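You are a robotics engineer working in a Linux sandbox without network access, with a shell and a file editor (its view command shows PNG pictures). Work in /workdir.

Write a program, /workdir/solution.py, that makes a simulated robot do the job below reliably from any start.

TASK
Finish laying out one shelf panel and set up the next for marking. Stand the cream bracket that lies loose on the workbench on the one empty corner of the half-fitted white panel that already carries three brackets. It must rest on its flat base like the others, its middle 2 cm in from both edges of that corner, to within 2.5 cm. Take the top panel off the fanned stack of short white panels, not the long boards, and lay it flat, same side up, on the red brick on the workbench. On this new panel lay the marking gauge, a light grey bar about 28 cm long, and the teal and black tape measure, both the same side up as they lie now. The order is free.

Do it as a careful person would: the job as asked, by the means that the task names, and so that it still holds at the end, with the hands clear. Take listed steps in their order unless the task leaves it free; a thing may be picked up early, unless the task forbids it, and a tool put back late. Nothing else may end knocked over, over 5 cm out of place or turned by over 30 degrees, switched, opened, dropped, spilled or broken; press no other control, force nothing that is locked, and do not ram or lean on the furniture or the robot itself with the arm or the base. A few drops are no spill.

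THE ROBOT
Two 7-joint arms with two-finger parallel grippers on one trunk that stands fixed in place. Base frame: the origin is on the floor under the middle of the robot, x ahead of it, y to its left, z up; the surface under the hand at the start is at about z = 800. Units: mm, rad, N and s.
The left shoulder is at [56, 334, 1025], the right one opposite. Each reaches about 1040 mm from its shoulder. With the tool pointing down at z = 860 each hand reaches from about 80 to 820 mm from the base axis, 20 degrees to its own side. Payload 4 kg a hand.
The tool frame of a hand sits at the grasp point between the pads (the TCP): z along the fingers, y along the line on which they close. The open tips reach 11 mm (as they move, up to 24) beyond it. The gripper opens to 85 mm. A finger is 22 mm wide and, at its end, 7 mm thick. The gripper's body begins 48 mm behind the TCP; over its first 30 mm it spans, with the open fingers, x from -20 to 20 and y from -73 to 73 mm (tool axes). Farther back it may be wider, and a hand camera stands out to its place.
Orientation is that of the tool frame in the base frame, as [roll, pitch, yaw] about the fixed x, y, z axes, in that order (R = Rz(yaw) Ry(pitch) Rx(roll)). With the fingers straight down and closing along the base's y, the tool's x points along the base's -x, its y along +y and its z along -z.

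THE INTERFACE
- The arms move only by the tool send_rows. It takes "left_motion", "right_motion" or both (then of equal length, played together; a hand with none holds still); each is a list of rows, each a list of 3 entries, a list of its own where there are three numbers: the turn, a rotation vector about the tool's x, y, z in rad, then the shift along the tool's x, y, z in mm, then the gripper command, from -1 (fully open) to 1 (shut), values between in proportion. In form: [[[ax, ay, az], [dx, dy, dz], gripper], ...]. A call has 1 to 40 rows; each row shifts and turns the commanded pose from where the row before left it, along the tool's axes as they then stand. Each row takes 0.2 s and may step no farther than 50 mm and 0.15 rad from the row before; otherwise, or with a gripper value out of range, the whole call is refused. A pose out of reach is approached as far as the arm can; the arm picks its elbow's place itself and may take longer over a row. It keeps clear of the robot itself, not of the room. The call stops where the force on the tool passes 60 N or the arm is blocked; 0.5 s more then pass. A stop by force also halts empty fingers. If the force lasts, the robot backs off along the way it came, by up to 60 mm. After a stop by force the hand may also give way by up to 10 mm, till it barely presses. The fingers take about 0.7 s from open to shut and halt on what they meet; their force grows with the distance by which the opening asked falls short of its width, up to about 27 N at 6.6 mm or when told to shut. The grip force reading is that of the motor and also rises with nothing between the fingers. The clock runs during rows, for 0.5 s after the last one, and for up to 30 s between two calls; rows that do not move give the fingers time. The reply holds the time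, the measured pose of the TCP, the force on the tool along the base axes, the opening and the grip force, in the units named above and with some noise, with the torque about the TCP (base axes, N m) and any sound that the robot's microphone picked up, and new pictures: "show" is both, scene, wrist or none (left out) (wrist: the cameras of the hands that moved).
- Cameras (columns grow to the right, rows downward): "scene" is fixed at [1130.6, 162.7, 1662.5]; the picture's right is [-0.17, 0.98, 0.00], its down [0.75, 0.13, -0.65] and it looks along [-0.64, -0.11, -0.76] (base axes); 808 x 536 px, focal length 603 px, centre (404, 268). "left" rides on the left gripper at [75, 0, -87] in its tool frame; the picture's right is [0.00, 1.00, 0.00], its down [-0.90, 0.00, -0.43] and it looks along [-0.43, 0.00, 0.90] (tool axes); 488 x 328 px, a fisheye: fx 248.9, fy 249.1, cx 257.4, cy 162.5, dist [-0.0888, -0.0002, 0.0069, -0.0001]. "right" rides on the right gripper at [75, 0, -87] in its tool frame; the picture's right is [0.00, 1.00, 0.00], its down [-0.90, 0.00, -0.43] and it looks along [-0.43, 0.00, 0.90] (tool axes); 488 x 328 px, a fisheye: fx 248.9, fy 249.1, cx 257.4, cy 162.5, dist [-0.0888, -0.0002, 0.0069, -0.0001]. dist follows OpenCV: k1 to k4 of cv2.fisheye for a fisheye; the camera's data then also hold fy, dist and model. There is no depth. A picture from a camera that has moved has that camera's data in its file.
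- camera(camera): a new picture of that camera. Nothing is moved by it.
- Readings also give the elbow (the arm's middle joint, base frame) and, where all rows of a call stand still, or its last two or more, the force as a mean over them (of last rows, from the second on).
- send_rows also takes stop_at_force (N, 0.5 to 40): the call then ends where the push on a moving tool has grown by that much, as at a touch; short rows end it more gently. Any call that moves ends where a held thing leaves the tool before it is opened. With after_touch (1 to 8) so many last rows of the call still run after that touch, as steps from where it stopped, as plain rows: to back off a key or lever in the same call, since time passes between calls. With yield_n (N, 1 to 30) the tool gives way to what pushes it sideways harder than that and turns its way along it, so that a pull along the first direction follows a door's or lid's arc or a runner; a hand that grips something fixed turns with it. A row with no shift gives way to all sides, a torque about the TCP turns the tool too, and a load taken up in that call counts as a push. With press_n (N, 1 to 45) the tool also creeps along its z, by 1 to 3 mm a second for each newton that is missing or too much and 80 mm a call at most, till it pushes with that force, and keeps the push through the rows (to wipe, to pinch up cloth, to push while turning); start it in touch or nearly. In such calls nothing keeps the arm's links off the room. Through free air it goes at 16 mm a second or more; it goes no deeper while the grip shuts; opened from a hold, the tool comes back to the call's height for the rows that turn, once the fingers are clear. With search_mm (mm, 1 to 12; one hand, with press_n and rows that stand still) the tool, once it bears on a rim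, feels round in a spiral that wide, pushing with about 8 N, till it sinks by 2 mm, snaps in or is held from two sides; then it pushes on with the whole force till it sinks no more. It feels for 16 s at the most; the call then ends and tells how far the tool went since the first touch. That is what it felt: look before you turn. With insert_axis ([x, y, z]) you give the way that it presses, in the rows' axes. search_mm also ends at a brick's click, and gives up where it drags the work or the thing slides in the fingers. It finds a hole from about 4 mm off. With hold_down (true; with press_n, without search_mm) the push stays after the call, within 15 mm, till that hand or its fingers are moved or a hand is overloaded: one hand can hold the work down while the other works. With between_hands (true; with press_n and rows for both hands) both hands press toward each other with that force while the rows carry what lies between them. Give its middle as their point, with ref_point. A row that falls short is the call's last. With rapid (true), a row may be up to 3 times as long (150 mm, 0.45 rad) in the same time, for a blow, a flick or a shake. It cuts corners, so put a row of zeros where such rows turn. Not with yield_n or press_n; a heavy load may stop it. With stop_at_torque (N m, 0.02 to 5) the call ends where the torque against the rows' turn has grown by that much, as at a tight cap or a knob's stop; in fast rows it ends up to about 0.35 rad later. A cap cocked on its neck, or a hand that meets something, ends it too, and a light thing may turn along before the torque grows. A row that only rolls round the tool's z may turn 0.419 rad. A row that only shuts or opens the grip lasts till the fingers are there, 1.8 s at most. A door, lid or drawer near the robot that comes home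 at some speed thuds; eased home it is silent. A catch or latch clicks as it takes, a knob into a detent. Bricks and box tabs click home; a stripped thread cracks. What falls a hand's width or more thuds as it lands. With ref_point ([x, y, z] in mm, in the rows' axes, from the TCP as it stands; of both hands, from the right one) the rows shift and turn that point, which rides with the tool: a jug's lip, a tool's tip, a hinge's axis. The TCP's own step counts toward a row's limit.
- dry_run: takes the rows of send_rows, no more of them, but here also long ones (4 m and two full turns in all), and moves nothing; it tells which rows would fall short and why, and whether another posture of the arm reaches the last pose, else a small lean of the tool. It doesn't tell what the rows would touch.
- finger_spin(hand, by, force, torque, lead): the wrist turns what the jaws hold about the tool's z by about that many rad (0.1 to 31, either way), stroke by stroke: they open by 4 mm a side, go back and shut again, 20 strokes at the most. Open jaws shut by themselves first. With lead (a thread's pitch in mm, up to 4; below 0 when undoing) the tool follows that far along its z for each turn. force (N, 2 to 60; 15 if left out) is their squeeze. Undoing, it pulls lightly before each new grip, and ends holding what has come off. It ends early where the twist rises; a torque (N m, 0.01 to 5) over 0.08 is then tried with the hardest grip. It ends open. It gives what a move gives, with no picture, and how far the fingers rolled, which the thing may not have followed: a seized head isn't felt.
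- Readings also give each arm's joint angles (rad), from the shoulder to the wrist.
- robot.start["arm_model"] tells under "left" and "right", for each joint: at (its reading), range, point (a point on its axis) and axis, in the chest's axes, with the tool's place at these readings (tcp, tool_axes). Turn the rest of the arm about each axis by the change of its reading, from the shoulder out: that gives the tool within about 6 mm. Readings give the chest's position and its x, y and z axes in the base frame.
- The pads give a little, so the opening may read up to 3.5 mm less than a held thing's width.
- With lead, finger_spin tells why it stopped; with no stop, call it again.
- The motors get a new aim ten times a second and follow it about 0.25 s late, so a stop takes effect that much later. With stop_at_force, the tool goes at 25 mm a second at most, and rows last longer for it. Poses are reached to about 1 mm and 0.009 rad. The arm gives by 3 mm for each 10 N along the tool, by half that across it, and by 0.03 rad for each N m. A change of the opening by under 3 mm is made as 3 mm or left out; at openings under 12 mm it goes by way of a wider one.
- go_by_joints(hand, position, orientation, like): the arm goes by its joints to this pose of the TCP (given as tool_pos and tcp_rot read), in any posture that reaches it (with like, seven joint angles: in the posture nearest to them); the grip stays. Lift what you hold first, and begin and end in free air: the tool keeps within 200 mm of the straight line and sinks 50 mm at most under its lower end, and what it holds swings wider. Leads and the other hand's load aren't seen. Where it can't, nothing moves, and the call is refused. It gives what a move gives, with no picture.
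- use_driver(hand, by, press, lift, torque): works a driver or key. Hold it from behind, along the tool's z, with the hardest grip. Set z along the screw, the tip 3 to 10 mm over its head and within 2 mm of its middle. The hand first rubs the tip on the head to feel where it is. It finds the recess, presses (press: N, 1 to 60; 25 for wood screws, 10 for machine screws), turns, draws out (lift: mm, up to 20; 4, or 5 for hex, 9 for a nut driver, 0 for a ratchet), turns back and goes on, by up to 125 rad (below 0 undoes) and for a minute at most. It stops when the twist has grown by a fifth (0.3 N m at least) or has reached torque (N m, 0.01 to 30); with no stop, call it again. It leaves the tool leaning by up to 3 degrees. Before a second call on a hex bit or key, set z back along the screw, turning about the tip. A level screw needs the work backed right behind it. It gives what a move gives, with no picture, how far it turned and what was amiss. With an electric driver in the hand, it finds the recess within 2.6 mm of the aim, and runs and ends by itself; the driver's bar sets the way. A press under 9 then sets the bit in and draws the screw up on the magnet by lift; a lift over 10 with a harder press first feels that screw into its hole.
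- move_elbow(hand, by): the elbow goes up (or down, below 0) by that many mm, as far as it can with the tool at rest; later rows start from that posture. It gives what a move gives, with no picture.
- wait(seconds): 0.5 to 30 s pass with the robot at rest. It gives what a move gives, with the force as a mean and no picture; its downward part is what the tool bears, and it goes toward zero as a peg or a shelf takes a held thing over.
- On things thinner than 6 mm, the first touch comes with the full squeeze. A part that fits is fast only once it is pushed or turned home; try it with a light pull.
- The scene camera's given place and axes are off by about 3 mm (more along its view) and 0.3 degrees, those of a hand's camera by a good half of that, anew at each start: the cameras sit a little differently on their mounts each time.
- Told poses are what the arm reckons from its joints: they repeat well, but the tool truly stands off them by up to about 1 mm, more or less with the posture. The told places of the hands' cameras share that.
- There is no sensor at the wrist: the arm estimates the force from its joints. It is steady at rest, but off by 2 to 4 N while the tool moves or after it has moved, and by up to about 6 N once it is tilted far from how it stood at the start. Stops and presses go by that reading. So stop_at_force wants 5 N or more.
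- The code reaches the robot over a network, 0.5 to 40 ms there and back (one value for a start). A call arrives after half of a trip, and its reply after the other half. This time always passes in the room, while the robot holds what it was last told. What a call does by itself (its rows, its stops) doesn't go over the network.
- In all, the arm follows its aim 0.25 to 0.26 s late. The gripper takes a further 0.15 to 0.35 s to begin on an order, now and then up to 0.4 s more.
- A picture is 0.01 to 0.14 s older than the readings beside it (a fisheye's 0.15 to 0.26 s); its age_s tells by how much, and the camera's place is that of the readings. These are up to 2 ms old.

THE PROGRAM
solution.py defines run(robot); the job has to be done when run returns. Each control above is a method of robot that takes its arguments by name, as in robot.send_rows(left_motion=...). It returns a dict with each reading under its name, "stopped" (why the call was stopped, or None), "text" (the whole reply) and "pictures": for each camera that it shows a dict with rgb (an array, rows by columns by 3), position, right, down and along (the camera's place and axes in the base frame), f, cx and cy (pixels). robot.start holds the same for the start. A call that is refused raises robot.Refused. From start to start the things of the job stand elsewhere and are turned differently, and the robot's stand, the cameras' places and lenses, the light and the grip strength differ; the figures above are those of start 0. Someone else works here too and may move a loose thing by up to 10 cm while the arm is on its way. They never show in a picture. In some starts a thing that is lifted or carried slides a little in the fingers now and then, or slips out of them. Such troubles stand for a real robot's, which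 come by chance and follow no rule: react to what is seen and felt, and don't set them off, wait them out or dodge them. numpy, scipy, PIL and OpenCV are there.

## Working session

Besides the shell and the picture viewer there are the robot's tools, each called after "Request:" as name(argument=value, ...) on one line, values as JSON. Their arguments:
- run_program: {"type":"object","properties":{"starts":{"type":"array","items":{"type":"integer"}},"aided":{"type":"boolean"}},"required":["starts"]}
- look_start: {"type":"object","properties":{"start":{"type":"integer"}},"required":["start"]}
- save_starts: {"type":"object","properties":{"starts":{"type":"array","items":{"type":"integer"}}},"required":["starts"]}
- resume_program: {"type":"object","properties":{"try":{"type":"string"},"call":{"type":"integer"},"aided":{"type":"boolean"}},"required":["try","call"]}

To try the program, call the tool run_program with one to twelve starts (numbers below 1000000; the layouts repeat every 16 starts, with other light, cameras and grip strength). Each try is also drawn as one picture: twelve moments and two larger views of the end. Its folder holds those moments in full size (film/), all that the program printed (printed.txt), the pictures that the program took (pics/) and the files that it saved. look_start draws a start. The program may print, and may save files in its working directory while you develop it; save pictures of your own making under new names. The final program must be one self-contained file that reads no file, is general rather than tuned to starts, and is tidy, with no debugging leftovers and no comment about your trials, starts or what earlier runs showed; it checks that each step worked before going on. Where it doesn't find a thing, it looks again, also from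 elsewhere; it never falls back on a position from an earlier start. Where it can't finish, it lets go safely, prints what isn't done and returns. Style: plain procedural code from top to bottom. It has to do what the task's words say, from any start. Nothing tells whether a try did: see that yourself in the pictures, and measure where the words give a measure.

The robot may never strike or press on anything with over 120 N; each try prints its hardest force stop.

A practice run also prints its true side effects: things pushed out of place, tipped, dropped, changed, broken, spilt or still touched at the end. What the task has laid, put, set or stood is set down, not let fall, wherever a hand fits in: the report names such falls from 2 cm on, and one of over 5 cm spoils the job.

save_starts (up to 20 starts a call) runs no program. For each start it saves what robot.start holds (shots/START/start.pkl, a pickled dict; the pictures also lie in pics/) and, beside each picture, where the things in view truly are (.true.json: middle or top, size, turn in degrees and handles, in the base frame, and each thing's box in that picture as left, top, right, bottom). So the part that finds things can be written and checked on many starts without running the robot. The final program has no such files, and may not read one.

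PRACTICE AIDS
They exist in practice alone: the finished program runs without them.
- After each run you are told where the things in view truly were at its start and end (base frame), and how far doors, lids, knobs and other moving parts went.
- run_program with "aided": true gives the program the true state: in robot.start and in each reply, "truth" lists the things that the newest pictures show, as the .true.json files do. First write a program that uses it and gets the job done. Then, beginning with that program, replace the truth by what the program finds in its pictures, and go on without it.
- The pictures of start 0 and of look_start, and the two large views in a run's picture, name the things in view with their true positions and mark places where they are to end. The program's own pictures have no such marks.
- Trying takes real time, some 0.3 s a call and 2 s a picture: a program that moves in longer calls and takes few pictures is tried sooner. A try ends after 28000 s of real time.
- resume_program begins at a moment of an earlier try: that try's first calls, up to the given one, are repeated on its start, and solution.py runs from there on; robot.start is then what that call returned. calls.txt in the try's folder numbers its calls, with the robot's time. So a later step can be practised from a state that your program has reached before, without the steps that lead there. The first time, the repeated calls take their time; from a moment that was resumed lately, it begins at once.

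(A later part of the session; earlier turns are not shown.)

View /tmp/v.png

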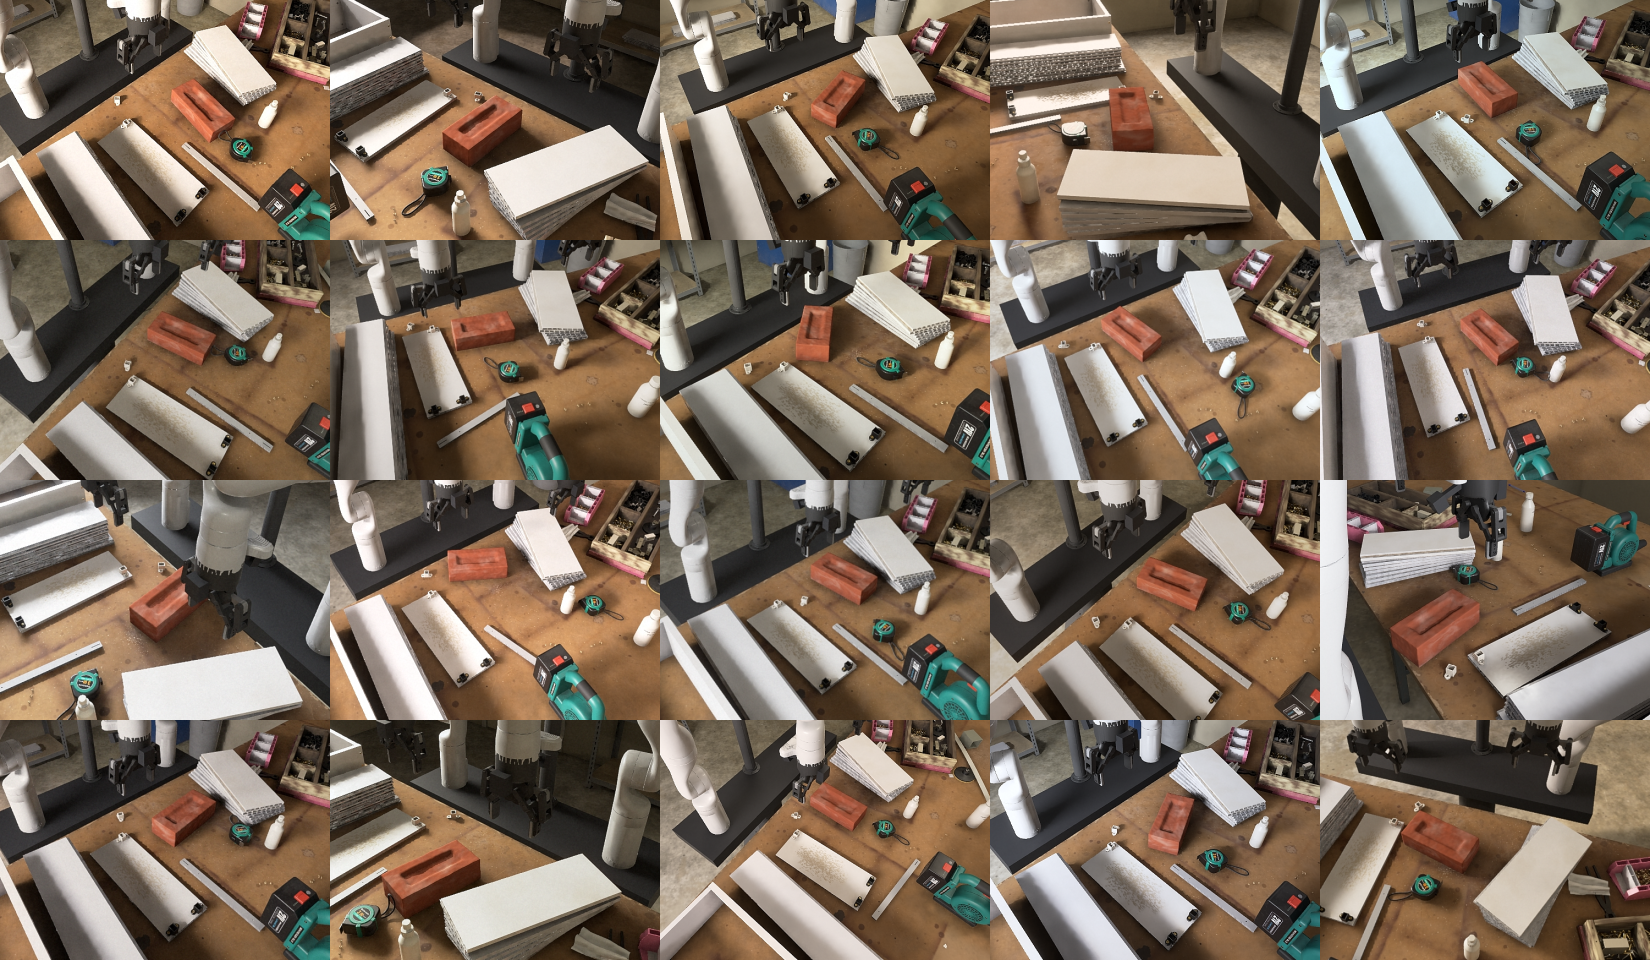

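```bash
cd /workdir; ls; ls dev src; wc -l src/*; cat src/a_head.py src/b_see.py
```

```text
dev
pics
runs
shots
solution.py
src
start0
dev:
build.sh
c.py
cases
cases.py
col.py
common.py
crop.py
ed.py
ex1.py
ex2.py
ex3.py
ex4.py
ex5.py
gv.py
h.py
hist.py
lg.py
lib0.py
lib1.py
m0.png
m1.png
m2.png
m3.png
mont.py
src_v1
summ.py
t.png
ta.py
tail.py
tb.py
tc.py
terms.py
tile.py
tp.py
tr.sh
vis.py

src:
a_head.py
b_see.py
bb_lie.py
c_move.py
d_plan.py
e_act.py
  206 src/a_head.py
  272 src/b_see.py
  198 src/bb_lie.py
  164 src/c_move.py
  305 src/d_plan.py
  420 src/e_act.py
 1565 total
"""Fit the last bracket, lay the top panel on the brick, and lay the gauge and the tape on it.

A pose of a hand is [x, y, z, yaw, lean x, lean y]: the tool points down, is turned by yaw, and
its tips swing toward (lean x, lean y). A place of a thing is alike, for the middle of its top.
"shelf" is the half-fitted panel, "panel" the one that goes from the stack to the brick.
"""
from functools import cache, partial
from itertools import product
from types import SimpleNamespace

import cv2
import numpy as np
from scipy import ndimage, optimize
from scipy.spatial.transform import Rotation

HANDS = ("left", "right")
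SIDE = {"left": 1, "right": -1}
DOWN = np.diag([-1.0, 1.0, -1.0])
UPPER_ARM, FOREARM, WRIST_TO_TCP = 421.0, 314.0, 310.0
STRETCH = 722.0         # the farthest that the wrist is sent from the shoulder
BEND = 1.98             # the most that the wrist is bent
OPEN = 85.0

BENCH = 800.0
TRAVEL = BENCH + 235    # an empty hand at this height passes over everything
AREA = (200, 960, -500, 500)
WORK_AREA = (220, 900, -400, 400)
VOXEL = 5.0

SMALL = ("bracket", "gauge", "tape")
BASE = {"bracket": "corner", "gauge": "panel", "tape": "panel"}
SOUGHT = ("shelf", "brick", "panel", "tape", "gauge", "bracket")
SIZE = {"bracket": (41, 19, 19), "gauge": (279, 19, 8), "tape": (64, 62, 36),
        "brick": (215, 102, 65), "panel": (350, 137, 10), "shelf": (350, 137, 10)}
COLOUR = {"bracket": "cream", "gauge": "white", "tape": "teal",
          "brick": "red", "panel": "white", "shelf": "white"}
GOOD_FIT = {"bracket": 0.25, "gauge": 0.55, "tape": 0.25, "brick": 0.25, "panel": 0.3, "shelf": 0.4}
GOOD_LIKENESS = {"bracket": 0.3, "gauge": 0.45, "tape": 0.35}
GOOD_GUESS = {"bracket": 0.45, "gauge": 0.6, "tape": 0.22}      # the same, for a search in any lie
TRIES = 8
CLAMP_LEAN = 0.3        # the hands lean apart by this much when they hold the panel between them
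CLAMP_FORCE = 18.0
LOOP = -2.5             # the way that the tape's wrist loop points, in its own frame
ASIDE_COST = 9.0        # a thing that would be harder to get at than this is set aside beforehand
TOO_TIGHT = 250.0       # a move that costs more than this would touch something


class Trouble(Exception):
    """A step did not work out."""


# ---------------------------------------------------------------- geometry

def wrap(angle, period=2 * np.pi):
    return (angle + period / 2) % period - period / 2


def heading(yaw):
    return np.array([np.cos(yaw), np.sin(yaw)])


def ramp(value, low, high):
    return np.clip((value - low) / (high - low), 0, 1)


def turned(rotation_vector):
    return Rotation.from_rotvec(rotation_vector).as_matrix()


def attitude(pose):
    c, s = np.cos(pose[3]), np.sin(pose[3])
    upright = np.array([[c, -s, 0], [s, c, 0], [0, 0, 1]])
    return turned([pose[5], -pose[4], 0]) @ upright if pose[4] or pose[5] else upright


def pose_of(position, axes):
    lean = heading(np.arctan2(-axes[1, 2], -axes[0, 2])) * np.arccos(np.clip(axes[2, 2], -1, 1))
    upright = turned([-lean[1], lean[0], 0]) @ axes
    return np.r_[position, np.arctan2(upright[1, 0], upright[0, 0]), lean]


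def level(x, y, z, yaw):
    return np.array([x, y, z, yaw, 0, 0], float)


def tilt(pose):
    return np.hypot(*pose[4:])


def to_base(place, points):
    return np.asarray(points, float) @ attitude(place).T + place[:3]


def to_own(place, points):
    return (np.asarray(points, float) - place[:3]) @ attitude(place)


def middle_of(kind, place):
    return to_base(place, [0, 0, -SIZE[kind][2] / 2])


def tool_axes(pose):
    return attitude(pose) @ DOWN


def shifted(pose, x=0.0, y=0.0, z=0.0, yaw=0.0):
    return pose + [x, y, z, yaw, 0, 0]


def drawn_back(pose, rise):
    """The pose, moved back along the fingers till it is higher by rise."""
    along = tool_axes(pose)[:, 2]
    return shifted(pose, *(rise * along / along[2]))


def box_skin(box, gap):
    """Points on the faces of the box (x0, x1, y0, y1, z0, z1), at most gap apart."""
    ticks = [np.linspace(a, b, int(np.ceil(abs(b - a) / gap)) + 1) for a, b in zip(box[::2], box[1::2])]
    points = np.stack(np.meshgrid(*ticks, indexing="ij"), -1)
    skin = np.ones(points.shape[:3], bool)
    skin[1:-1, 1:-1, 1:-1] = False
    return points[skin]


def own_box(kind, height=None):
    length, width, thickness = SIZE[kind]
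    return (-length / 2, length / 2, -width / 2, width / 2, -(height or thickness), 0)


def box_distance(place, box, points):
    own = to_own(place, points)
    outside = np.maximum(np.maximum(np.array(box[::2]) - own, own - box[1::2]), 0)
    return np.linalg.norm(outside, axis=-1)


def circle(radius, count):
    return radius * heading(np.linspace(0, 2 * np.pi, count, endpoint=False)).T


def raised(flat, z):
    return np.c_[flat, np.full(len(flat), z)]


def tape_outline():
    """The tape's case from above: two rounded corners, a round shoulder, the nose and the lock."""
    return np.vstack([circle(13, 24) + [-20, 18], circle(13, 24) + [-20, -18], circle(31, 24),
                      [[32, 31], [38, 7], [38, -5]]])


@cache
def hull(kind):
    """The points of a small thing that can touch what it lies on, in its own frame."""
    if kind == "tape":
        return np.vstack([raised(tape_outline(), -4), raised(tape_outline(), -32),
                          raised(circle(26, 12), 0), raised(circle(26, 12), -36)])
    if kind == "bracket":
        ears = np.vstack([circle(7, 8) + [13.5, 0], circle(7, 8) - [13.5, 0]])
        return np.vstack([box_skin((-8, 8, -9.5, 9.5, -19, 0), 10), raised(ears, -19)])
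    return box_skin(own_box(kind), 19)


def tipped(axes, toward, most=np.pi):
    """The attitude, tipped by an angle at most, so that a direction of its own comes to point up."""
    axis = np.cross(toward, axes[2])
    return axes @ turned(min(most, np.arccos(np.clip(axes[2] @ toward, -1, 1))) * axis / (np.linalg.norm(axis) + 1e-9))


def place_at(kind, middle, axes):
    return pose_of(middle + axes[:, 2] * SIZE[kind][2] / 2, axes)


def resting(kind, spot, axes, ground):
    """The place of a thing with this attitude that touches the ground, its middle over the spot."""
    place = place_at(kind, np.r_[spot[:2], 0], axes)
    return shifted(place, z=ground - to_base(place, hull(kind))[:, 2].min())


def tip_reach(opening):
    """How far the finger tips stand beyond the TCP."""
    return np.sqrt(57.15 ** 2 - (opening / 2 - 5) ** 2) - 32.6


def finger_boxes(opening, side):
    inner, tip = opening / 2, tip_reach(opening)
    return [(-11, 11, side * inner, side * (inner + 7), tip - 18, tip),
            (-11, 11, side * inner, side * (inner + 14), tip - 38, tip - 18),
            (-18, 18, side * inner, side * (inner + 32), tip - 62, tip - 38)]


@cache
def hand_points(opening):
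    """Points on the fingers, and on the rest of the hand, in the tool frame."""
    links = 62 + 13 * opening / OPEN
    fingers, rest = [], []
    for side in (1, -1):
        tip, pad, link = finger_boxes(opening, side)
        fingers += [box_skin(tip, 8), box_skin(pad, 12)]
        rest.append(box_skin(link, 14))
    for box in ((-20, 20, -links, links, -95, tip_reach(opening) - 62), (-54, -33, -16, 16, -120, -82),
                (62, 100, -15, 15, -120, -83), (40, 80, -45, 45, -180, -140)):
        rest.append(box_skin(box, 14))
    for radius, z in ((38, -100), (38, -120), (46, -140), (46, -170), (46, -200), (50, -250), (55, -310)):
        rest.append(raised(circle(radius, 20), z))
    return np.vstack(fingers), np.vstack(rest)


# ---------------------------------------------------------------- seeing

def project(view, points):
    axes = np.array([view["right"], view["down"], view["along"]], np.float32)
    x, y, z = np.moveaxis((np.float32(points) - np.float32(view["position"])) @ axes.T, -1, 0)
    if view.get("model") == "fisheye":
        radius = np.hypot(x, y) + 1e-6
        angle = np.minimum(np.arctan2(radius, z), 1.6)
        scale = angle * np.polyval(np.float32([*view["dist"][::-1], 1]), angle ** 2) / radius
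    else:
        scale = 1 / np.maximum(z, 1)
    column = view["cx"] + view["f"] * scale * x
    row = view["cy"] + view.get("fy", view["f"]) * scale * y
    return np.float32(column), np.float32(row)


def sample(view, image, points, interpolation=cv2.INTER_LINEAR):
    """The image's values where the points show in the view; zero outside of it."""
    points = np.asarray(points)
    column, row = project(view, points.reshape(len(points), -1, 3))
    return cv2.remap(image, column, row, interpolation).reshape(points.shape[:-1] + image.shape[2:])


def silhouette(view, points, margin=0):
    mask = np.zeros(view["rgb"].shape[:2], np.uint8)
    outline = np.clip(np.stack(project(view, points), -1), -3000, 3000)
    cv2.fillConvexPoly(mask, cv2.convexHull(np.int32(np.round(outline))), 1)
    return cv2.dilate(mask, np.ones((2 * margin + 1,) * 2, np.uint8)) > 0


def unhidden(view, pose, opening):
    """The pixels of a hand camera that lie in its image circle and clear of its own gripper."""
    rows, columns = np.indices(view["rgb"].shape[:2])
    seen = np.hypot(columns - view["cx"], rows - view["cy"]) < 0.96 * view["f"]
    parts = [[(-20, 20, -75, 75, -90, -50)]]
    for side in (1, -1):
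        tip, pad, link = finger_boxes(opening, side)
        parts += [[tip, pad], [link, (-18, 18, side * 5, side * 20, -60, -50)]]
    for part in parts:
        points = np.vstack([box_skin(box, 10) for box in part])
        seen &= ~silhouette(view, points @ tool_axes(pose).T + pose[:3], 3)
    return seen


def edge_field(light, seen, blur):
    """For each pixel: the cosine and sine of twice the direction of its edge, if it has one."""
    gx, gy = (cv2.Scharr(np.float32(np.log(light)), -1, dx, 1 - dx) / 32 for dx in (1, 0))
    square = gx ** 2 + gy ** 2
    field = np.dstack([gy ** 2 - gx ** 2, -2 * gx * gy]) / (square + 0.035 ** 2)[..., None]
    return cv2.GaussianBlur(np.float32(field * seen[..., None]), (0, 0), blur)


def digest(picture, camera, reading):
    """A picture with its pixels sorted into colours, which are measured against the bench's brown."""
    view = dict(picture)
    rgb = cv2.GaussianBlur(np.float32(picture["rgb"]), (0, 0), 0.7) + 6
    red, blue = np.log(rgb[..., 0] / rgb[..., 1]), np.log(rgb[..., 2] / rgb[..., 1])
    light = rgb.mean(-1)
    seen = np.ones(light.shape, bool)
    if camera in HANDS:
        seen = unhidden(view, measured(reading, camera), reading[camera + "_grip_width"])
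    wood = seen & (red - blue > 0.4) & (np.abs(red + 0.85 * blue) < 0.14) & (light > 45)
    red0, blue0, light0 = 0.29, -0.35, 110.0
    if wood.sum() > 2000:
        red0, blue0, light0 = (np.median(channel[wood]) for channel in (red, blue, light))
    warm = (red - blue) / (red0 - blue0)
    rust = red - blue * red0 / blue0
    light = light / light0
    colours = {"white": ramp(warm, 0.7, 0.35) * ramp(light, 0.5, 0.8) * ramp(rust, -0.3, -0.15),
               "red": ramp(rust, 0.13, 0.22) * ramp(red - red0, 0.08, 0.18) * ramp(light, 0.3, 0.5),
               "teal": ramp(red, -0.1, -0.4),
               "hollow": ramp(light / cv2.morphologyEx(light, cv2.MORPH_CLOSE, np.ones((19, 19))), 0.9, 0.7)}
    colours["bench"] = (ramp(warm, 0.4, 0.7) * ramp(light, 0.15, 0.3) * ramp(rust, -0.3, -0.15)
                        * (1 - colours["red"]))
    white, brick, teal, hollow, bench = (np.float32(share * seen) for share in colours.values())
    view.update(seen=seen, light=np.float32(light), white=white, bench=bench,
                plain_bench=np.float32(bench * ramp(warm, 0.7, 0.9) * ramp(light, 0.6, 0.85)))
    view["cues"] = {"white": white, "teal": teal, "hollow": hollow,
                    "case": np.clip(1 - white - bench - brick, 0, 1) * cv2.dilate(teal, np.ones((61, 61))),
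                    "sharp": edge_field(light, seen, 0.7), "blurred": edge_field(light, seen, 2.2)}
    view["votes"] = {name: np.float32(np.dstack([pro, contra * seen])) for name, pro, contra in (
        ("white", white, 3 * bench + 0.3 * np.clip(1 - white - bench, 0, 1)),
        ("red", brick, 2 * bench + 0.3 * np.clip(1 - brick - bench, 0, 1)),
        ("cream", white, 1 - white), ("teal", teal, 1 - teal), ("bench", bench, 1 - bench),
        ("hollow", hollow, 1 - hollow))}
    return view


def evidence(views, colour, points):
    """From -1 to 1: whether the views agree that the points have this colour; 0 if none sees them.

    A view that shows the bench counts most, as it proves the point empty; other colours may
    belong to something that stands in the way.
    """
    total = 0
    for view in views:
        nearness = (300 / np.linalg.norm(points - view["position"], axis=-1)) ** 3
        total = total + sample(view, view["votes"][colour], points) * nearness[..., None]
    pro, contra = total[..., 0], total[..., 1]
    return (pro - contra) / (pro + contra + 0.005)


def pattern(kind, u, v):
    """Where, in a thing's own frame, its colour is wanted (1) and unwanted (-1)."""
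    length, width, _ = SIZE[kind]
    if kind == "tape":
        radius = np.hypot(u, v)
        band = (np.abs(u * np.cos(1.0) + v * np.sin(1.0) - 10) < 3.5) & (radius < 19)
        teal = band | ((radius > 19) & (radius < 26))
        for tab in (0.38, 1.8, 2.9):
            teal |= (np.abs(wrap(np.arctan2(v, u) - tab)) < 0.15) & (radius > 19) & (radius < 31)
        return np.where(teal, 1, -1 * (radius < 34))
    if kind == "bracket":
        body = ((np.abs(u) < 8) & (np.abs(v) < 9.5)) | (np.hypot(np.maximum(np.abs(u) - 13.5, 0), v) < 7)
        socket = (np.abs(u) < 6) & (np.abs(v) < 7)
        return np.where(body, 1 * ~socket, -1 * ((np.abs(u) < 29) & (np.abs(v) < 18)))
    depth = np.minimum(length / 2 - np.abs(u), width / 2 - np.abs(v))
    ends = 1 + 3 * (kind == "gauge") * (np.abs(u) > length / 2 - 10)
    return np.where(depth > 0, 1 * (depth < 12), -1 * (depth > -12)) * ends


def stencil(kind, yaw, step):
    """The pattern on a grid of the base frame, scaled so that a perfect match scores 1."""
    half = int(np.hypot(*SIZE[kind][:2]) / 2 / step + 14 / step)
    x, y = np.meshgrid(*[np.arange(-half, half + 1) * step] * 2, indexing="ij")
    signs = pattern(kind, x * np.cos(yaw) + y * np.sin(yaw), y * np.cos(yaw) - x * np.sin(yaw))
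    weights = signs / np.where(signs > 0, 2 * signs[signs > 0].sum(), -2 * signs[signs < 0].sum())
    return x, y, np.float32(weights)


def grid(area, z, step):
    x, y = np.meshgrid(np.arange(area[0], area[1], step), np.arange(area[2], area[3], step), indexing="ij")
    return np.stack([x, y, np.full(x.shape, z)], -1)


def around(place, radius):
    return (place[0] - radius, place[0] + radius, place[1] - radius, place[1] + radius)


def refine(views, kind, place):
    """The best fit near a place, and its score."""
    length = SIZE[kind][0]
    u, v, weights = stencil(kind, 0.0, 1.5 if length < 100 else 3.0)
    used = weights != 0
    own = np.stack([u, v, np.zeros(u.shape)], -1)
    if kind == "bracket":
        own[..., 2] = -16 * (np.abs(u) > 8 + 5 * (weights < 0))
    socket = own[(np.abs(u) < 4) & (np.abs(v) < 6)]

    def moved(change):
        return shifted(place, *change[:2], yaw=change[2] / (length / 2))

    def misfit(change):
        score = evidence(views, COLOUR[kind], to_base(moved(change), own[used])) @ weights[used]
        if kind == "bracket":
            score = 0.8 * score + 0.2 * evidence(views, "hollow", to_base(moved(change), socket)).mean()
        return 0.001 * np.hypot(*change[:2]) - score

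    best = optimize.minimize(misfit, np.zeros(3), method="Nelder-Mead", options={
        "initial_simplex": np.vstack([np.zeros(3), 4 * np.eye(3)]), "xatol": 0.3, "fatol": 1e-3, "maxfev": 90})
    return moved(best.x), -best.fun


def search(views, kind, top, area=WORK_AREA, room=None, free_ends=False):
    """The place in the area where a thing with its top at this height fits best, and its score.

    If given, room tells how far points are from all else that is known to stand there. With
    free_ends its colour must not go on beyond its ends, which tells a panel from a long board.
    """
    length = SIZE[kind][0]
    step = 2.0 if length < 100 else 4.0
    rim = length / 2 + 16
    points = grid(np.add(area, [-rim, rim, -rim, rim]), top - 8 * (kind == "bracket"), step)
    chart = np.float32(evidence(views, COLOUR[kind], points))
    allowed = ((points[..., :2] >= area[::2]) & (points[..., :2] <= area[1::2])).all(-1)
    if room:
        allowed &= room(points) > 6
    if kind == "bracket":
        allowed &= cv2.dilate(np.float32(evidence(views, "hollow", points + [0, 0, 7])), np.ones((3, 3))) > 0
        allowed &= cv2.blur(np.float32(evidence(views, "bench", points)), (29, 29)) > -0.2
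    period = 2 * np.pi if kind == "tape" else np.pi
    fits = []
    for yaw in np.arange(0, period, np.radians(12 if length < 100 else 3)):
        scores = np.where(allowed, cv2.filter2D(chart, -1, stencil(kind, yaw, step)[2]), -1)
        for end in (1, -1) if free_ends else ():
            scores -= ndimage.shift(cv2.blur(chart, (7, 7)) > 0, end * (length / 2 + 30) / step * heading(yaw), order=0)
        at = np.unravel_index(scores.argmax(), scores.shape)
        fits.append((scores[at], points[at][0], points[at][1], top, yaw))
    score, *best = max(fits)
    return refine(views, kind, level(*best)) if score > 0 else (level(*best), 0.0)


def search_panel(views):
    """The top panel of the stack: seen from all round, its outline fits at one height alone."""
    place, _ = search(views, "panel", BENCH + 85, free_ends=True)
    fits = [refine(views, "panel", level(*place[:2], top, place[3])) for top in BENCH + np.arange(40, 140, 10)]
    return max(fits, key=lambda fit: fit[1])


def corner_spots(shelf):
    """The places for a bracket on the shelf's four corners, ears across the shelf."""
    length, width, _ = SIZE["shelf"]
    return [level(*to_base(shelf, [u * (length / 2 - 18), v * (width / 2 - 22), SIZE["bracket"][2]]),
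                  shelf[3] + np.pi / 2) for u, v in product((1, -1), repeat=2)]


def socket_darkness(views, spot):
    """How much darker than the shelf the darkest patch at a corner is: near 0 if it is bare."""
    u, v = np.meshgrid(np.arange(-14, 15, 2), np.arange(-12, 13, 2), indexing="ij")
    points = to_base(spot, np.stack([u, v, np.full(u.shape, -12)], -1))
    found = []
    for view in views:
        offset = view["position"] - spot[:3]
        if sample(view, np.float32(view["seen"]), points).min() > 0.9:
            light = cv2.blur(sample(view, view["light"], points), (3, 3))
            found.append((offset[2] / np.linalg.norm(offset) ** 2, 1 - light.min() / np.percentile(light, 85)))
    return np.median([darkness for _, darkness in sorted(found)[-3:]]) if found else np.nan


def solids(places):
    """The things whose places are known, each as (place, box)."""
    return {kind: (place, own_box("panel", place[2] - BENCH) if kind == "stack" else own_box(kind.split()[0]))
            for kind, place in places.items() if kind != "corner"}


def map_clutter(views, places):
    """For each voxel, the distance to what stands on the bench besides the known things.

    A voxel is free where the views look through it onto the bench or onto a known thing. Dull
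    brown counts less than plain bench, as the shaded side of a white thing is dull brown too.
    """
    heights = BENCH + np.arange(15, 215, VOXEL)
    voxels = np.stack([grid(AREA, z, VOXEL) for z in heights], 2)
    ground = grid(AREA, BENCH, VOXEL)
    bench_seen = sum(sample(view, view["bench"], ground) > 0.9 for view in views) >= 2
    front = ground[np.argmax(bench_seen.sum(1) > 60), 0, 0] + 20
    free, blocked = np.zeros((2,) + voxels.shape[:3])
    for view in views:
        floor = np.where(view["bench"] > 0.6, BENCH, 0)
        trust = np.maximum(view["plain_bench"], 0.3)
        for kind, (place, box) in solids(places).items():
            if kind != "stack":
                fitting = view["white"] < 0.5 if kind in ("tape", "brick") else view["light"] > 0.5
                known = silhouette(view, to_base(place, box_skin(box, 20)), 2) & fitting & (floor == 0)
                floor[known], trust[known] = place[2], 0.6
        inner = ndimage.binary_erosion((floor > 0) & view["seen"])
        layers = np.float32(np.dstack([floor, trust * inner, view["seen"] & (floor == 0)]))
        floor, trust, unknown = np.moveaxis(sample(view, layers, voxels, cv2.INTER_NEAREST), -1, 0)
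        camera = view["position"]
        landing = camera[0] + (voxels[..., 0] - camera[0]) * (camera[2] - BENCH) / (camera[2] - voxels[..., 2])
        free += trust * (voxels[..., 2] > floor)
        blocked += unknown * (landing > front)
    taken = (blocked >= 2) & (free < 0.18 * blocked)
    for place, box in solids(places).values():
        taken &= box_distance(place, box, voxels) > 8
    taken = ndimage.binary_opening(taken, np.ones((2, 2, 2)))
    labels, _ = ndimage.label(taken)
    taken &= np.isin(labels, labels[:, :, 0]) & (np.bincount(labels.ravel())[labels] > 100)
    return np.float32(ndimage.distance_transform_edt(~taken, sampling=VOXEL))


def clearance(clutter, others, points):
    """The distance of each point from the clutter and from the other things."""
    index = (points - [AREA[0], AREA[2], BENCH + 15]) / VOXEL
    beyond = np.linalg.norm(index - np.clip(index, 0, np.array(clutter.shape) - 1), axis=-1) * VOXEL
    distance = ndimage.map_coordinates(clutter, np.moveaxis(index, -1, 0), order=1, mode="nearest")
    distance = np.hypot(distance, beyond) - VOXEL / 2
    for place, box in others:
        distance = np.minimum(distance, box_distance(place, box, points))
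    return distance
```

```bash
cd /workdir; cat src/bb_lie.py src/c_move.py
```

```text
# ---------------------------------------------------------------- seeing a small thing in any lie

def box_edges(box, gap):
    """The edges of a box in short pieces: for each, its two ends and the normals of its two faces."""
    bounds, pieces = np.reshape(box, (3, 2)), []
    for axis, first, second in product(range(3), (0, 1), (0, 1)):
        a, b = (axis + 1) % 3, (axis + 2) % 3
        ticks = np.linspace(*bounds[axis], int(np.ceil(np.ptp(bounds[axis]) / gap)) + 1)
        for ends in zip(ticks, ticks[1:]):
            piece = np.zeros((4, 3))
            piece[:2, axis], piece[:2, a], piece[:2, b] = ends, bounds[a, first], bounds[b, second]
            piece[2, a], piece[3, b] = 2 * first - 1, 2 * second - 1
            pieces.append(piece)
    return pieces


def line_edges(points, *normals):
    return [np.array([start, end, normals[0], normals[-1]]) for start, end in zip(points, points[1:])]


def patch(points, normal, sign=1):
    """Spots of a face: for each, its point, its normal and whether a cue is wanted there."""
    return np.c_[points, np.broadcast_to(normal, np.shape(points)), np.broadcast_to(sign, len(points))]


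@cache
def marks(kind):
    """The edges by which a thing is known, and for each cue its weight and its spots."""
    up, down = [0, 0, 1], [0, 0, -1]
    if kind == "gauge":
        line = np.outer(np.linspace(-134, 134, 10), [1, 0, 0]) + [0, 0, -4]
        faces = [patch(line + normal * [0, 9.5, 4], normal) for normal in np.array([up, down, [0, 1, 0], [0, -1, 0]])]
        return np.array(box_edges(own_box(kind), 31)), {"white": (0.3, np.vstack(faces))}
    if kind == "tape":
        ring = np.vstack([circle(26.5, 10), [26.5, 0]])
        edges = line_edges(raised(ring, 0), up) + line_edges(raised(ring, -36), down)
        top = np.vstack([circle(22.5, 8), circle(30, 8), circle(11, 10)])
        tabs = 29 * heading(np.array([0.38, 1.8, 2.9])).T
        top, bottom = np.vstack([top, tabs]), np.vstack([circle(11, 8), circle(22, 6), circle(30, 8), tabs])
        around = circle(1, 12)
        rim = tape_outline()[np.argmax(around @ tape_outline().T, axis=1)] - 3 * around
        teal = np.vstack([patch(raised(top, 0), up, pattern(kind, *top.T)),
                          patch(raised(bottom, -36), down, np.where(np.hypot(*bottom.T) < 29.5, 1, -1))])
        case = np.vstack([patch(raised(rim, z), raised(around, side)) for z, side in ((-5, 1), (-31, -1))])
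        return np.array(edges), {"teal": (0.4, teal), "case": (0.3, case)}
    edges = [edge for edge in box_edges((-8, 8, -9.5, 9.5, -19, 0), 10) if edge[:2, 2].max() > -19 or edge[2:, 1].any()]
    edges += line_edges(raised([[6, 7], [-6, 7], [-6, -7], [6, -7], [6, 7]], 0), up)
    white = [patch(raised([[7, 0], [-7, 0], [0, 8.3], [0, -8.3]], 0), up), patch(raised(circle(4, 3), -19), down)]
    for side in (1, -1):
        past_tube = np.array([side * 0.8, 0, 0.6])
        ear = np.array([[8, 7], [13.5, 7], [18.5, 5], [20.5, 0], [18.5, -5], [13.5, -7], [8, -7]]) * side
        edges += line_edges(raised(ear, -16), past_tube) + line_edges(raised(ear, -19), down)
        for end in (1, -1):
            rim = np.array([[8, 7], [19, 6]]) * [end, side]
            edges += line_edges(raised(rim, -15.5), [0, side, 0]) + line_edges(raised(rim, -19), [0, side, 0])
        white += [patch(raised(side * np.array([[13, 5], [13, -5], [18.5, 0]]), -16), past_tube),
                  patch(raised(side * np.array([[13, 5], [13, -5], [18.5, 0]]), -19), down),
                  patch([[u, side * 9.5, z] for u, z in product((-4, 4), (-4, -14))], [0, side, 0]),
                  patch([[u, side * 6, -17] for u in (-17, -12, 12, 17)], [0, side, 0])]
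    socket = patch(raised([[3, 4], [-3, 4], [-3, -4], [3, -4]], 0), up)
    return np.array(edges), {"white": (0.2, np.vstack(white)), "hollow": (0.2, socket)}


def likeness(views, kind, middles, axes, field):
    """From -1 to 1: how well the views show the thing with each of these middles and attitudes.

    What is mostly hidden or out of view counts for less.
    """
    edges, cues = marks(kind)
    sums = {cue: np.zeros((3, len(axes))) for cue in ("edges", *cues)}

    def placed(points):
        return np.float32(np.einsum("hij,nj->hni", axes, points + [0, 0, SIZE[kind][2] / 2]) + middles[:, None])

    starts, ends = placed(edges[:, 0]), placed(edges[:, 1])
    points = {cue: placed(spots[:, :3]) for cue, (_, spots) in cues.items()}
    for view in views:
        eye = np.einsum("hi,hij->hj", view["position"] - middles, axes)
        distance = np.linalg.norm(eye, axis=1, keepdims=True)
        eye, nearness = eye / distance, (300 / distance) ** 2
        (c0, r0), (c1, r1) = project(view, starts), project(view, ends)
        at, dc, dr = ((c0 + c1) / 2, (r0 + r1) / 2, cv2.INTER_LINEAR), c1 - c0, r1 - r0
        cos, sin = np.moveaxis(cv2.remap(view["cues"][field], *at), -1, 0)
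        found = [("edges", at, np.maximum(eye @ edges[:, 2].T, eye @ edges[:, 3].T) > 0.05,
                  (cos * (dc ** 2 - dr ** 2) + sin * 2 * dc * dr) / (dc ** 2 + dr ** 2 + 1))]
        for cue, (_, spots) in cues.items():
            at, normals = (*project(view, points[cue]), cv2.INTER_LINEAR), spots[:, 3:6].T
            facing = ramp(eye @ normals, 0.15, 0.6) * ((axes[:, 2] @ normals > 0.5) | (kind == "tape"))
            found.append((cue, at, facing, spots[:, 6] * (2 * cv2.remap(view["cues"][cue], *at) - 1)))
        for cue, at, facing, agreement in found:
            seen = nearness * facing * cv2.remap(np.float32(view["seen"]), *at)
            sums[cue] += [(seen * agreement).mean(1), seen.mean(1), (nearness * facing).mean(1)]
    means = {cue: total / (np.maximum(seen, 0.4 * whole) + 0.02) for cue, (total, seen, whole) in sums.items()}
    return means["edges"] + sum(weight * (means[cue] - means["edges"]) * (sums[cue][2] > 0)
                                for cue, (weight, _) in cues.items())


def climb(score, middles, axes, shifts, turns, rounds):
    """Better each guess by random steps that grow shorter. Gives the guesses, the best first."""
    random, count = np.random.default_rng(0), 60
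    for size in np.geomspace(1, 0.15, rounds):
        steps = size * random.normal(size=(len(axes), count, 6)) * (random.random((len(axes), count, 6)) < 0.6)
        steps[:, 0] = 0
        tried = (middles[:, None] + np.einsum("hij,hnj->hni", axes, steps[..., :3] * shifts[0])
                 * shifts[1]).reshape(-1, 3)
        spins = turned((steps[..., 3:] * turns[0]).reshape(-1, 3)).reshape(len(axes), count, 3, 3)
        rolls = turned((steps[..., 3:] * turns[1]).reshape(-1, 3)).reshape(len(axes), count, 3, 3)
        tried_axes = (spins @ axes[:, None] @ rolls).reshape(-1, 3, 3)
        scores = score(tried, tried_axes).reshape(-1, count)
        best = (scores.argmax(1) + count * np.arange(len(axes)))[np.argsort(-scores.max(1))]
        middles, axes = tried[best], tried_axes[best]
    return middles, axes, scores.ravel()[best]


def fit_nearby(views, kind, place):
    """The best fit that a small thing finds by sliding a little way, and its likeness."""
    middles, axes = middle_of(kind, place)[None], attitude(place)[None]
    start, spin = middles[0], [0, 0, 5 / SIZE[kind][0]]
    for field, reach in (("blurred", 3.0), ("sharp", 1.5)):
        middles, axes, scores = climb(
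            lambda m, a: likeness(views, kind, m, a, field) - 0.002 * np.linalg.norm(m - start, axis=1),
            middles, axes, (reach, [1, 1, 0]), (spin, 0), 8)
    return place_at(kind, middles[0], axes[0]), scores[0]


def stable_lies(kind):
    """The attitudes in which a thing can rest on a flat top."""
    rolls = [[quarter * np.pi / 2, 0, 0] for quarter in range(2 if kind == "gauge" else 4)]
    return turned(rolls + [[0, -np.pi / 2, 0]] * (kind == "tape"))


def ground_under(points, others):
    """The height of the highest top that lies under each point."""
    ground = np.full(points.shape[:-1], BENCH)
    for place, box in others:
        over = box_distance(place, box, points * [1, 1, 0] + [0, 0, place[2]]) == 0
        ground = np.where(over & (points[..., 2] > place[2] - 8), np.maximum(ground, place[2]), ground)
    return ground


def settled(views, kind, middle, axes, ground):
    """The place for a fit: flat on the ground, unless the thing clearly leans on something."""
    up = max(stable_lies(kind)[:, 2], key=lambda up: up @ axes[2])
    if kind == "gauge":
        axes = tipped(axes, up * np.sqrt(1 - axes[2, 0] ** 2) + [axes[2, 0], 0, 0])
    place, flat = place_at(kind, middle, axes), resting(kind, middle, tipped(axes, up), ground)
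    if np.abs(to_base(place, hull(kind)) - to_base(flat, hull(kind)))[:, 2].max() > 9:
        return place
    return fit_nearby(views, kind, flat)[0]


def without_outlines(view, others):
    """The view, less the edges that belong to the long sides of known things."""
    cues = dict(view["cues"])
    for place, box in others:
        if box[1] - box[0] > 200 and box[3] - box[2] > 50:
            pieces = to_base(place, np.array(box_edges(box, 30))[:, :2])
            along = np.zeros(view["seen"].shape + (2,), np.float32)
            for start, end in np.clip(np.stack(project(view, pieces), -1), -3000, 3000):
                twice = 2 * np.arctan2(*(end - start)[::-1])
                cv2.line(along, np.int32(start).tolist(), np.int32(end).tolist(), heading(twice).tolist(), 11)
            for field in ("sharp", "blurred"):
                cues[field] = cues[field] - along * np.maximum((along * cues[field]).sum(-1, keepdims=True), 0)
    return dict(view, cues=cues)


def fit_anyhow(views, kind, centre, radius, clutter, others):
    """The best fit of a small thing near a point, be it upright, tipped over or leaning."""
    views = [without_outlines(view, others) for view in views]
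    random, body, count = np.random.default_rng(0), hull(kind)[::3] + [0, 0, SIZE[kind][2] / 2], 4000
    lies, guesses = stable_lies(kind), []

    def score(middles, axes, field):
        offsets = np.einsum("hij,nj->hni", axes, body)
        points = middles[:, None] + offsets
        gap = (points[..., 2] - ground_under(points, others)).min(1)
        overlap = (clearance(clutter, others, middles[:, None] + 0.6 * offsets[:, ::3]) <= 0).mean(1)
        return likeness(views, kind, middles, axes, field) - 0.02 * np.maximum(np.abs(gap - 1) - 3, 0) - 0.5 * overlap

    for _ in range(6 + int(radius / 4)):
        axes = turned(np.outer(random.uniform(-np.pi, np.pi, count), [0, 0, 1]))
        leans = random.uniform(-0.6, 0.6, (count, 3)) * [kind != "gauge", 1, 0] * (random.random((count, 1)) < 0.4)
        axes = axes @ turned(leans) @ lies[random.integers(len(lies), size=count)]
        spots = centre[:2] + (radius * np.sqrt(random.random(count)) * heading(random.uniform(0, 7, count))).T
        ground = np.where(random.random(count) < 0.6, ground_under(raised(spots, BENCH + 100), others), BENCH)
        middles = np.c_[spots, ground - (axes[:, 2] @ body.T).min(1)]
        best = np.argsort(-likeness(views, kind, middles, axes, "blurred"))[:100]
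        guesses += zip(score(middles[best], axes[best], "blurred"), middles[best], axes[best])
    _, middles, axes = map(np.array, zip(*sorted(guesses, key=lambda guess: -guess[0])[:80]))
    shift, spin = np.array([3 + 17 * (kind == "gauge"), 3, 3]), 4 / np.array([30, *[max(SIZE[kind][0] / 2, 20)] * 2])
    for field, size, keep in (("blurred", 1.5, 80), ("blurred", 0.8, 24), ("sharp", 0.5, 12)):
        middles, axes, scores = climb(lambda m, a: score(m, a, field), middles[:keep], axes[:keep],
                                      (size * shift, 1), (0, size * spin), 8)

    return settled(views, kind, middles[0], axes[0], ground_under(middles[0], others)), scores[0]


# ---------------------------------------------------------------- moving

def measured(reading, hand):
    axes = Rotation.from_euler("xyz", reading[hand + "_tcp_rot"]).as_matrix()
    return pose_of(reading[hand + "_tool_pos"], axes @ DOWN)


def posture(hand, pose):
    """How the arm stands at a pose with its elbow up."""
    axes = tool_axes(pose)
    wrist = pose[:3] - WRIST_TO_TCP * axes[:, 2] - [58, 334 * SIDE[hand], 1025]
    distance = np.linalg.norm(wrist)
    out = wrist / distance
    up = ([0, 0, 1] - out[2] * out) / np.hypot(*out[:2])
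    along = min((UPPER_ARM ** 2 - FOREARM ** 2 + distance ** 2) / (2 * distance), UPPER_ARM)
    elbow = along * out + np.sqrt(UPPER_ARM ** 2 - along ** 2) * up
    forearm = (wrist - elbow) / np.linalg.norm(wrist - elbow)
    hinge = np.cross(axes[:, 2], forearm)
    return SimpleNamespace(wrist=wrist, distance=distance, bearing=np.arctan2(wrist[1], wrist[0]),
                           bend=np.arccos(forearm @ axes[:, 2]),
                           roll=np.arctan2(np.cross(hinge, axes[:, 1]) @ axes[:, 2], hinge @ axes[:, 1]))


def strain(hand, pose):
    """The cost of a pose near the ends of the joints; infinite beyond them."""
    arm = posture(hand, pose)
    if not 248 < arm.distance <= STRETCH or arm.bend > BEND or abs(arm.roll) > 2.95:
        return np.inf
    return (1.5 * ramp(arm.distance, 700, STRETCH) + 1.5 * ramp(arm.distance, 270, 248)
            + 2 * ramp(arm.bend, 0.35, 0.1) + 4 * ramp(abs(arm.roll), 2.4, 2.95))


def within_reach(hand, pose):
    """The pose, leaning less and drawn in toward the shoulder as far as the arm needs that."""
    while posture(hand, pose).bend > BEND and tilt(pose) > 0.05:
        pose = np.r_[pose[:4], 0.9 * pose[4:]]
    wrist = posture(hand, pose).wrist
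    share = np.sqrt((STRETCH - 6) ** 2 - wrist[2] ** 2) / np.hypot(*wrist[:2])
    return shifted(pose, *(wrist[:2] * min(share - 1, 0)))


def at_height(hand, pose, z):
    return within_reach(hand, shifted(pose, z=z - pose[2]))


def unwound(hand, start, end, roll):
    """The end pose, with its yaw counted the way round that keeps the last joint off its stop."""
    before, after = posture(hand, start), posture(hand, end)
    guess = start[3] + roll - after.roll + after.bearing - before.bearing
    return np.r_[end[:3], guess + wrap(end[3] - guess), end[4:]]


def subdivided(paths, step, turn):
    """The paths (lists of poses of equal length) with no leg longer than step and turn."""
    paths = np.array(paths)
    dense = [paths[:, 0]]
    for start, end in zip(paths.swapaxes(0, 1)[:-1], paths.swapaxes(0, 1)[1:]):
        change = end - start
        count = max(np.linalg.norm(change[:, :3], axis=1).max() / step,
                    np.linalg.norm(change[:, 3:], axis=1).max() / turn, 1)
        dense.extend(np.linspace(start, end, int(np.ceil(count)) + 1)[1:])
    return np.array(dense).swapaxes(0, 1)


def rows_along(path, opening):
    axes = [tool_axes(pose) for pose in path]
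    return [[Rotation.from_matrix(axes[i].T @ axes[i + 1]).as_rotvec().tolist(),
             (axes[i].T @ (path[i + 1][:3] - path[i][:3])).tolist(), 1 - 2 * opening / OPEN]
            for i in range(len(path) - 1)]


def from_here(bot, paths, step, turn):
    """The paths of the hands, begun where the hands stand and cut into rows."""
    whole = []
    for hand, path in paths.items():
        here = measured(bot.reading, hand)
        here[3] = path[0][3] + wrap(here[3] - path[0][3])
        whole.append([here, *path])
    return dict(zip(paths, subdivided(whole, step, turn)))


def play(bot, paths, **options):
    """Move the hands as the paths go, one row a leg. Tells why the move stopped early, if it did."""
    rows = {hand + "_motion": rows_along(path, bot.opening[hand]) for hand, path in paths.items()}
    for first in range(0, len(next(iter(rows.values()))), 40):
        bot.reading = bot.robot.send_rows(**{name: part[first:first + 40] for name, part in rows.items()}, **options)
        if bot.reading["stopped"]:
            break
    return bot.reading["stopped"]


def move(bot, paths, step=35.0, turn=0.13, **options):
    """Move the hands through the poses, and make sure that they got there."""
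    stopped = play(bot, from_here(bot, paths, step, turn), **options)
    for hand, path in paths.items():
        if stopped or np.linalg.norm(measured(bot.reading, hand)[:3] - path[-1][:3]) > 15:
            raise Trouble(f"the {hand} hand did not get where it was sent ({stopped or 'out of reach'})")


def feel_along(bot, ends, step, force):
    """Move the hands straight toward the end poses, gently. Tells whether they met something."""
    return bool(play(bot, from_here(bot, {hand: [end] for hand, end in ends.items()}, step, 0.05),
                     stop_at_force=force))


def feasible(bot, paths):
    """Whether the arms can follow the paths from where they stand."""
    for step in (40, 80, 160, 1000):
        dense = from_here(bot, paths, step, step / 160)
        if len(next(iter(dense.values()))) <= 41:
            break
    rows = {hand + "_motion": rows_along(path, bot.opening[hand]) for hand, path in dense.items()}
    try:
        return "every row is in reach" in bot.robot.dry_run(**rows)["text"]
    except bot.robot.Refused:
        return False


def set_fingers(bot, hand, opening):
    bot.opening[hand] = opening
    play(bot, {hand: [measured(bot.reading, hand)] * 2})
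    return bot.reading[hand + "_grip_width"]


def way_over(bot, hand, end):
    """The path of an empty hand: up, across and down to the end pose."""
    here = measured(bot.reading, hand)
    start, over = (at_height(hand, pose, max(pose[2], TRAVEL)) for pose in (here, end))
    over = unwound(hand, start, over, SIDE[hand] * bot.reading[hand + "_joint angles"][6])
    return [start, over, np.r_[end[:3], over[3:]]]


def travel(bot, ends):
    move(bot, {hand: way_over(bot, hand, end) for hand, end in ends.items()})


def untwist(bot, hands):
    """Bring back into the plain posture an arm that has twisted itself."""
    for hand in hands:
        angles = bot.reading[hand + "_joint angles"]
        if abs(angles[0]) > 1.5 or abs(angles[2]) > 1.1:
            try:
                bot.reading = bot.robot.go_by_joints(
                    hand=hand, position=bot.reading[hand + "_tool_pos"], orientation=bot.reading[hand + "_tcp_rot"],
                    like=[-0.23, 0.23, 0, 1.6, 0, 1.3, 0.23])
            except bot.robot.Refused:
                pass


def park(bot, hands=HANDS):
    ends = {hand: np.array([460, 430 * SIDE[hand], TRAVEL + 25, np.pi, 0, 0]) for hand in hands}
    ends = {hand: end for hand, end in ends.items()
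            if np.linalg.norm(measured(bot.reading, hand)[:3] - end[:3]) > 10}
    if ends:
        travel(bot, ends)
    untwist(bot, hands)


def look(bot, cameras):
    """New pictures, taken once the arms have come to rest."""
    bot.reading = bot.robot.wait(seconds=0.5)
    return [digest(bot.robot.camera(camera=camera)["pictures"][camera], camera, bot.reading) for camera in cameras]
```

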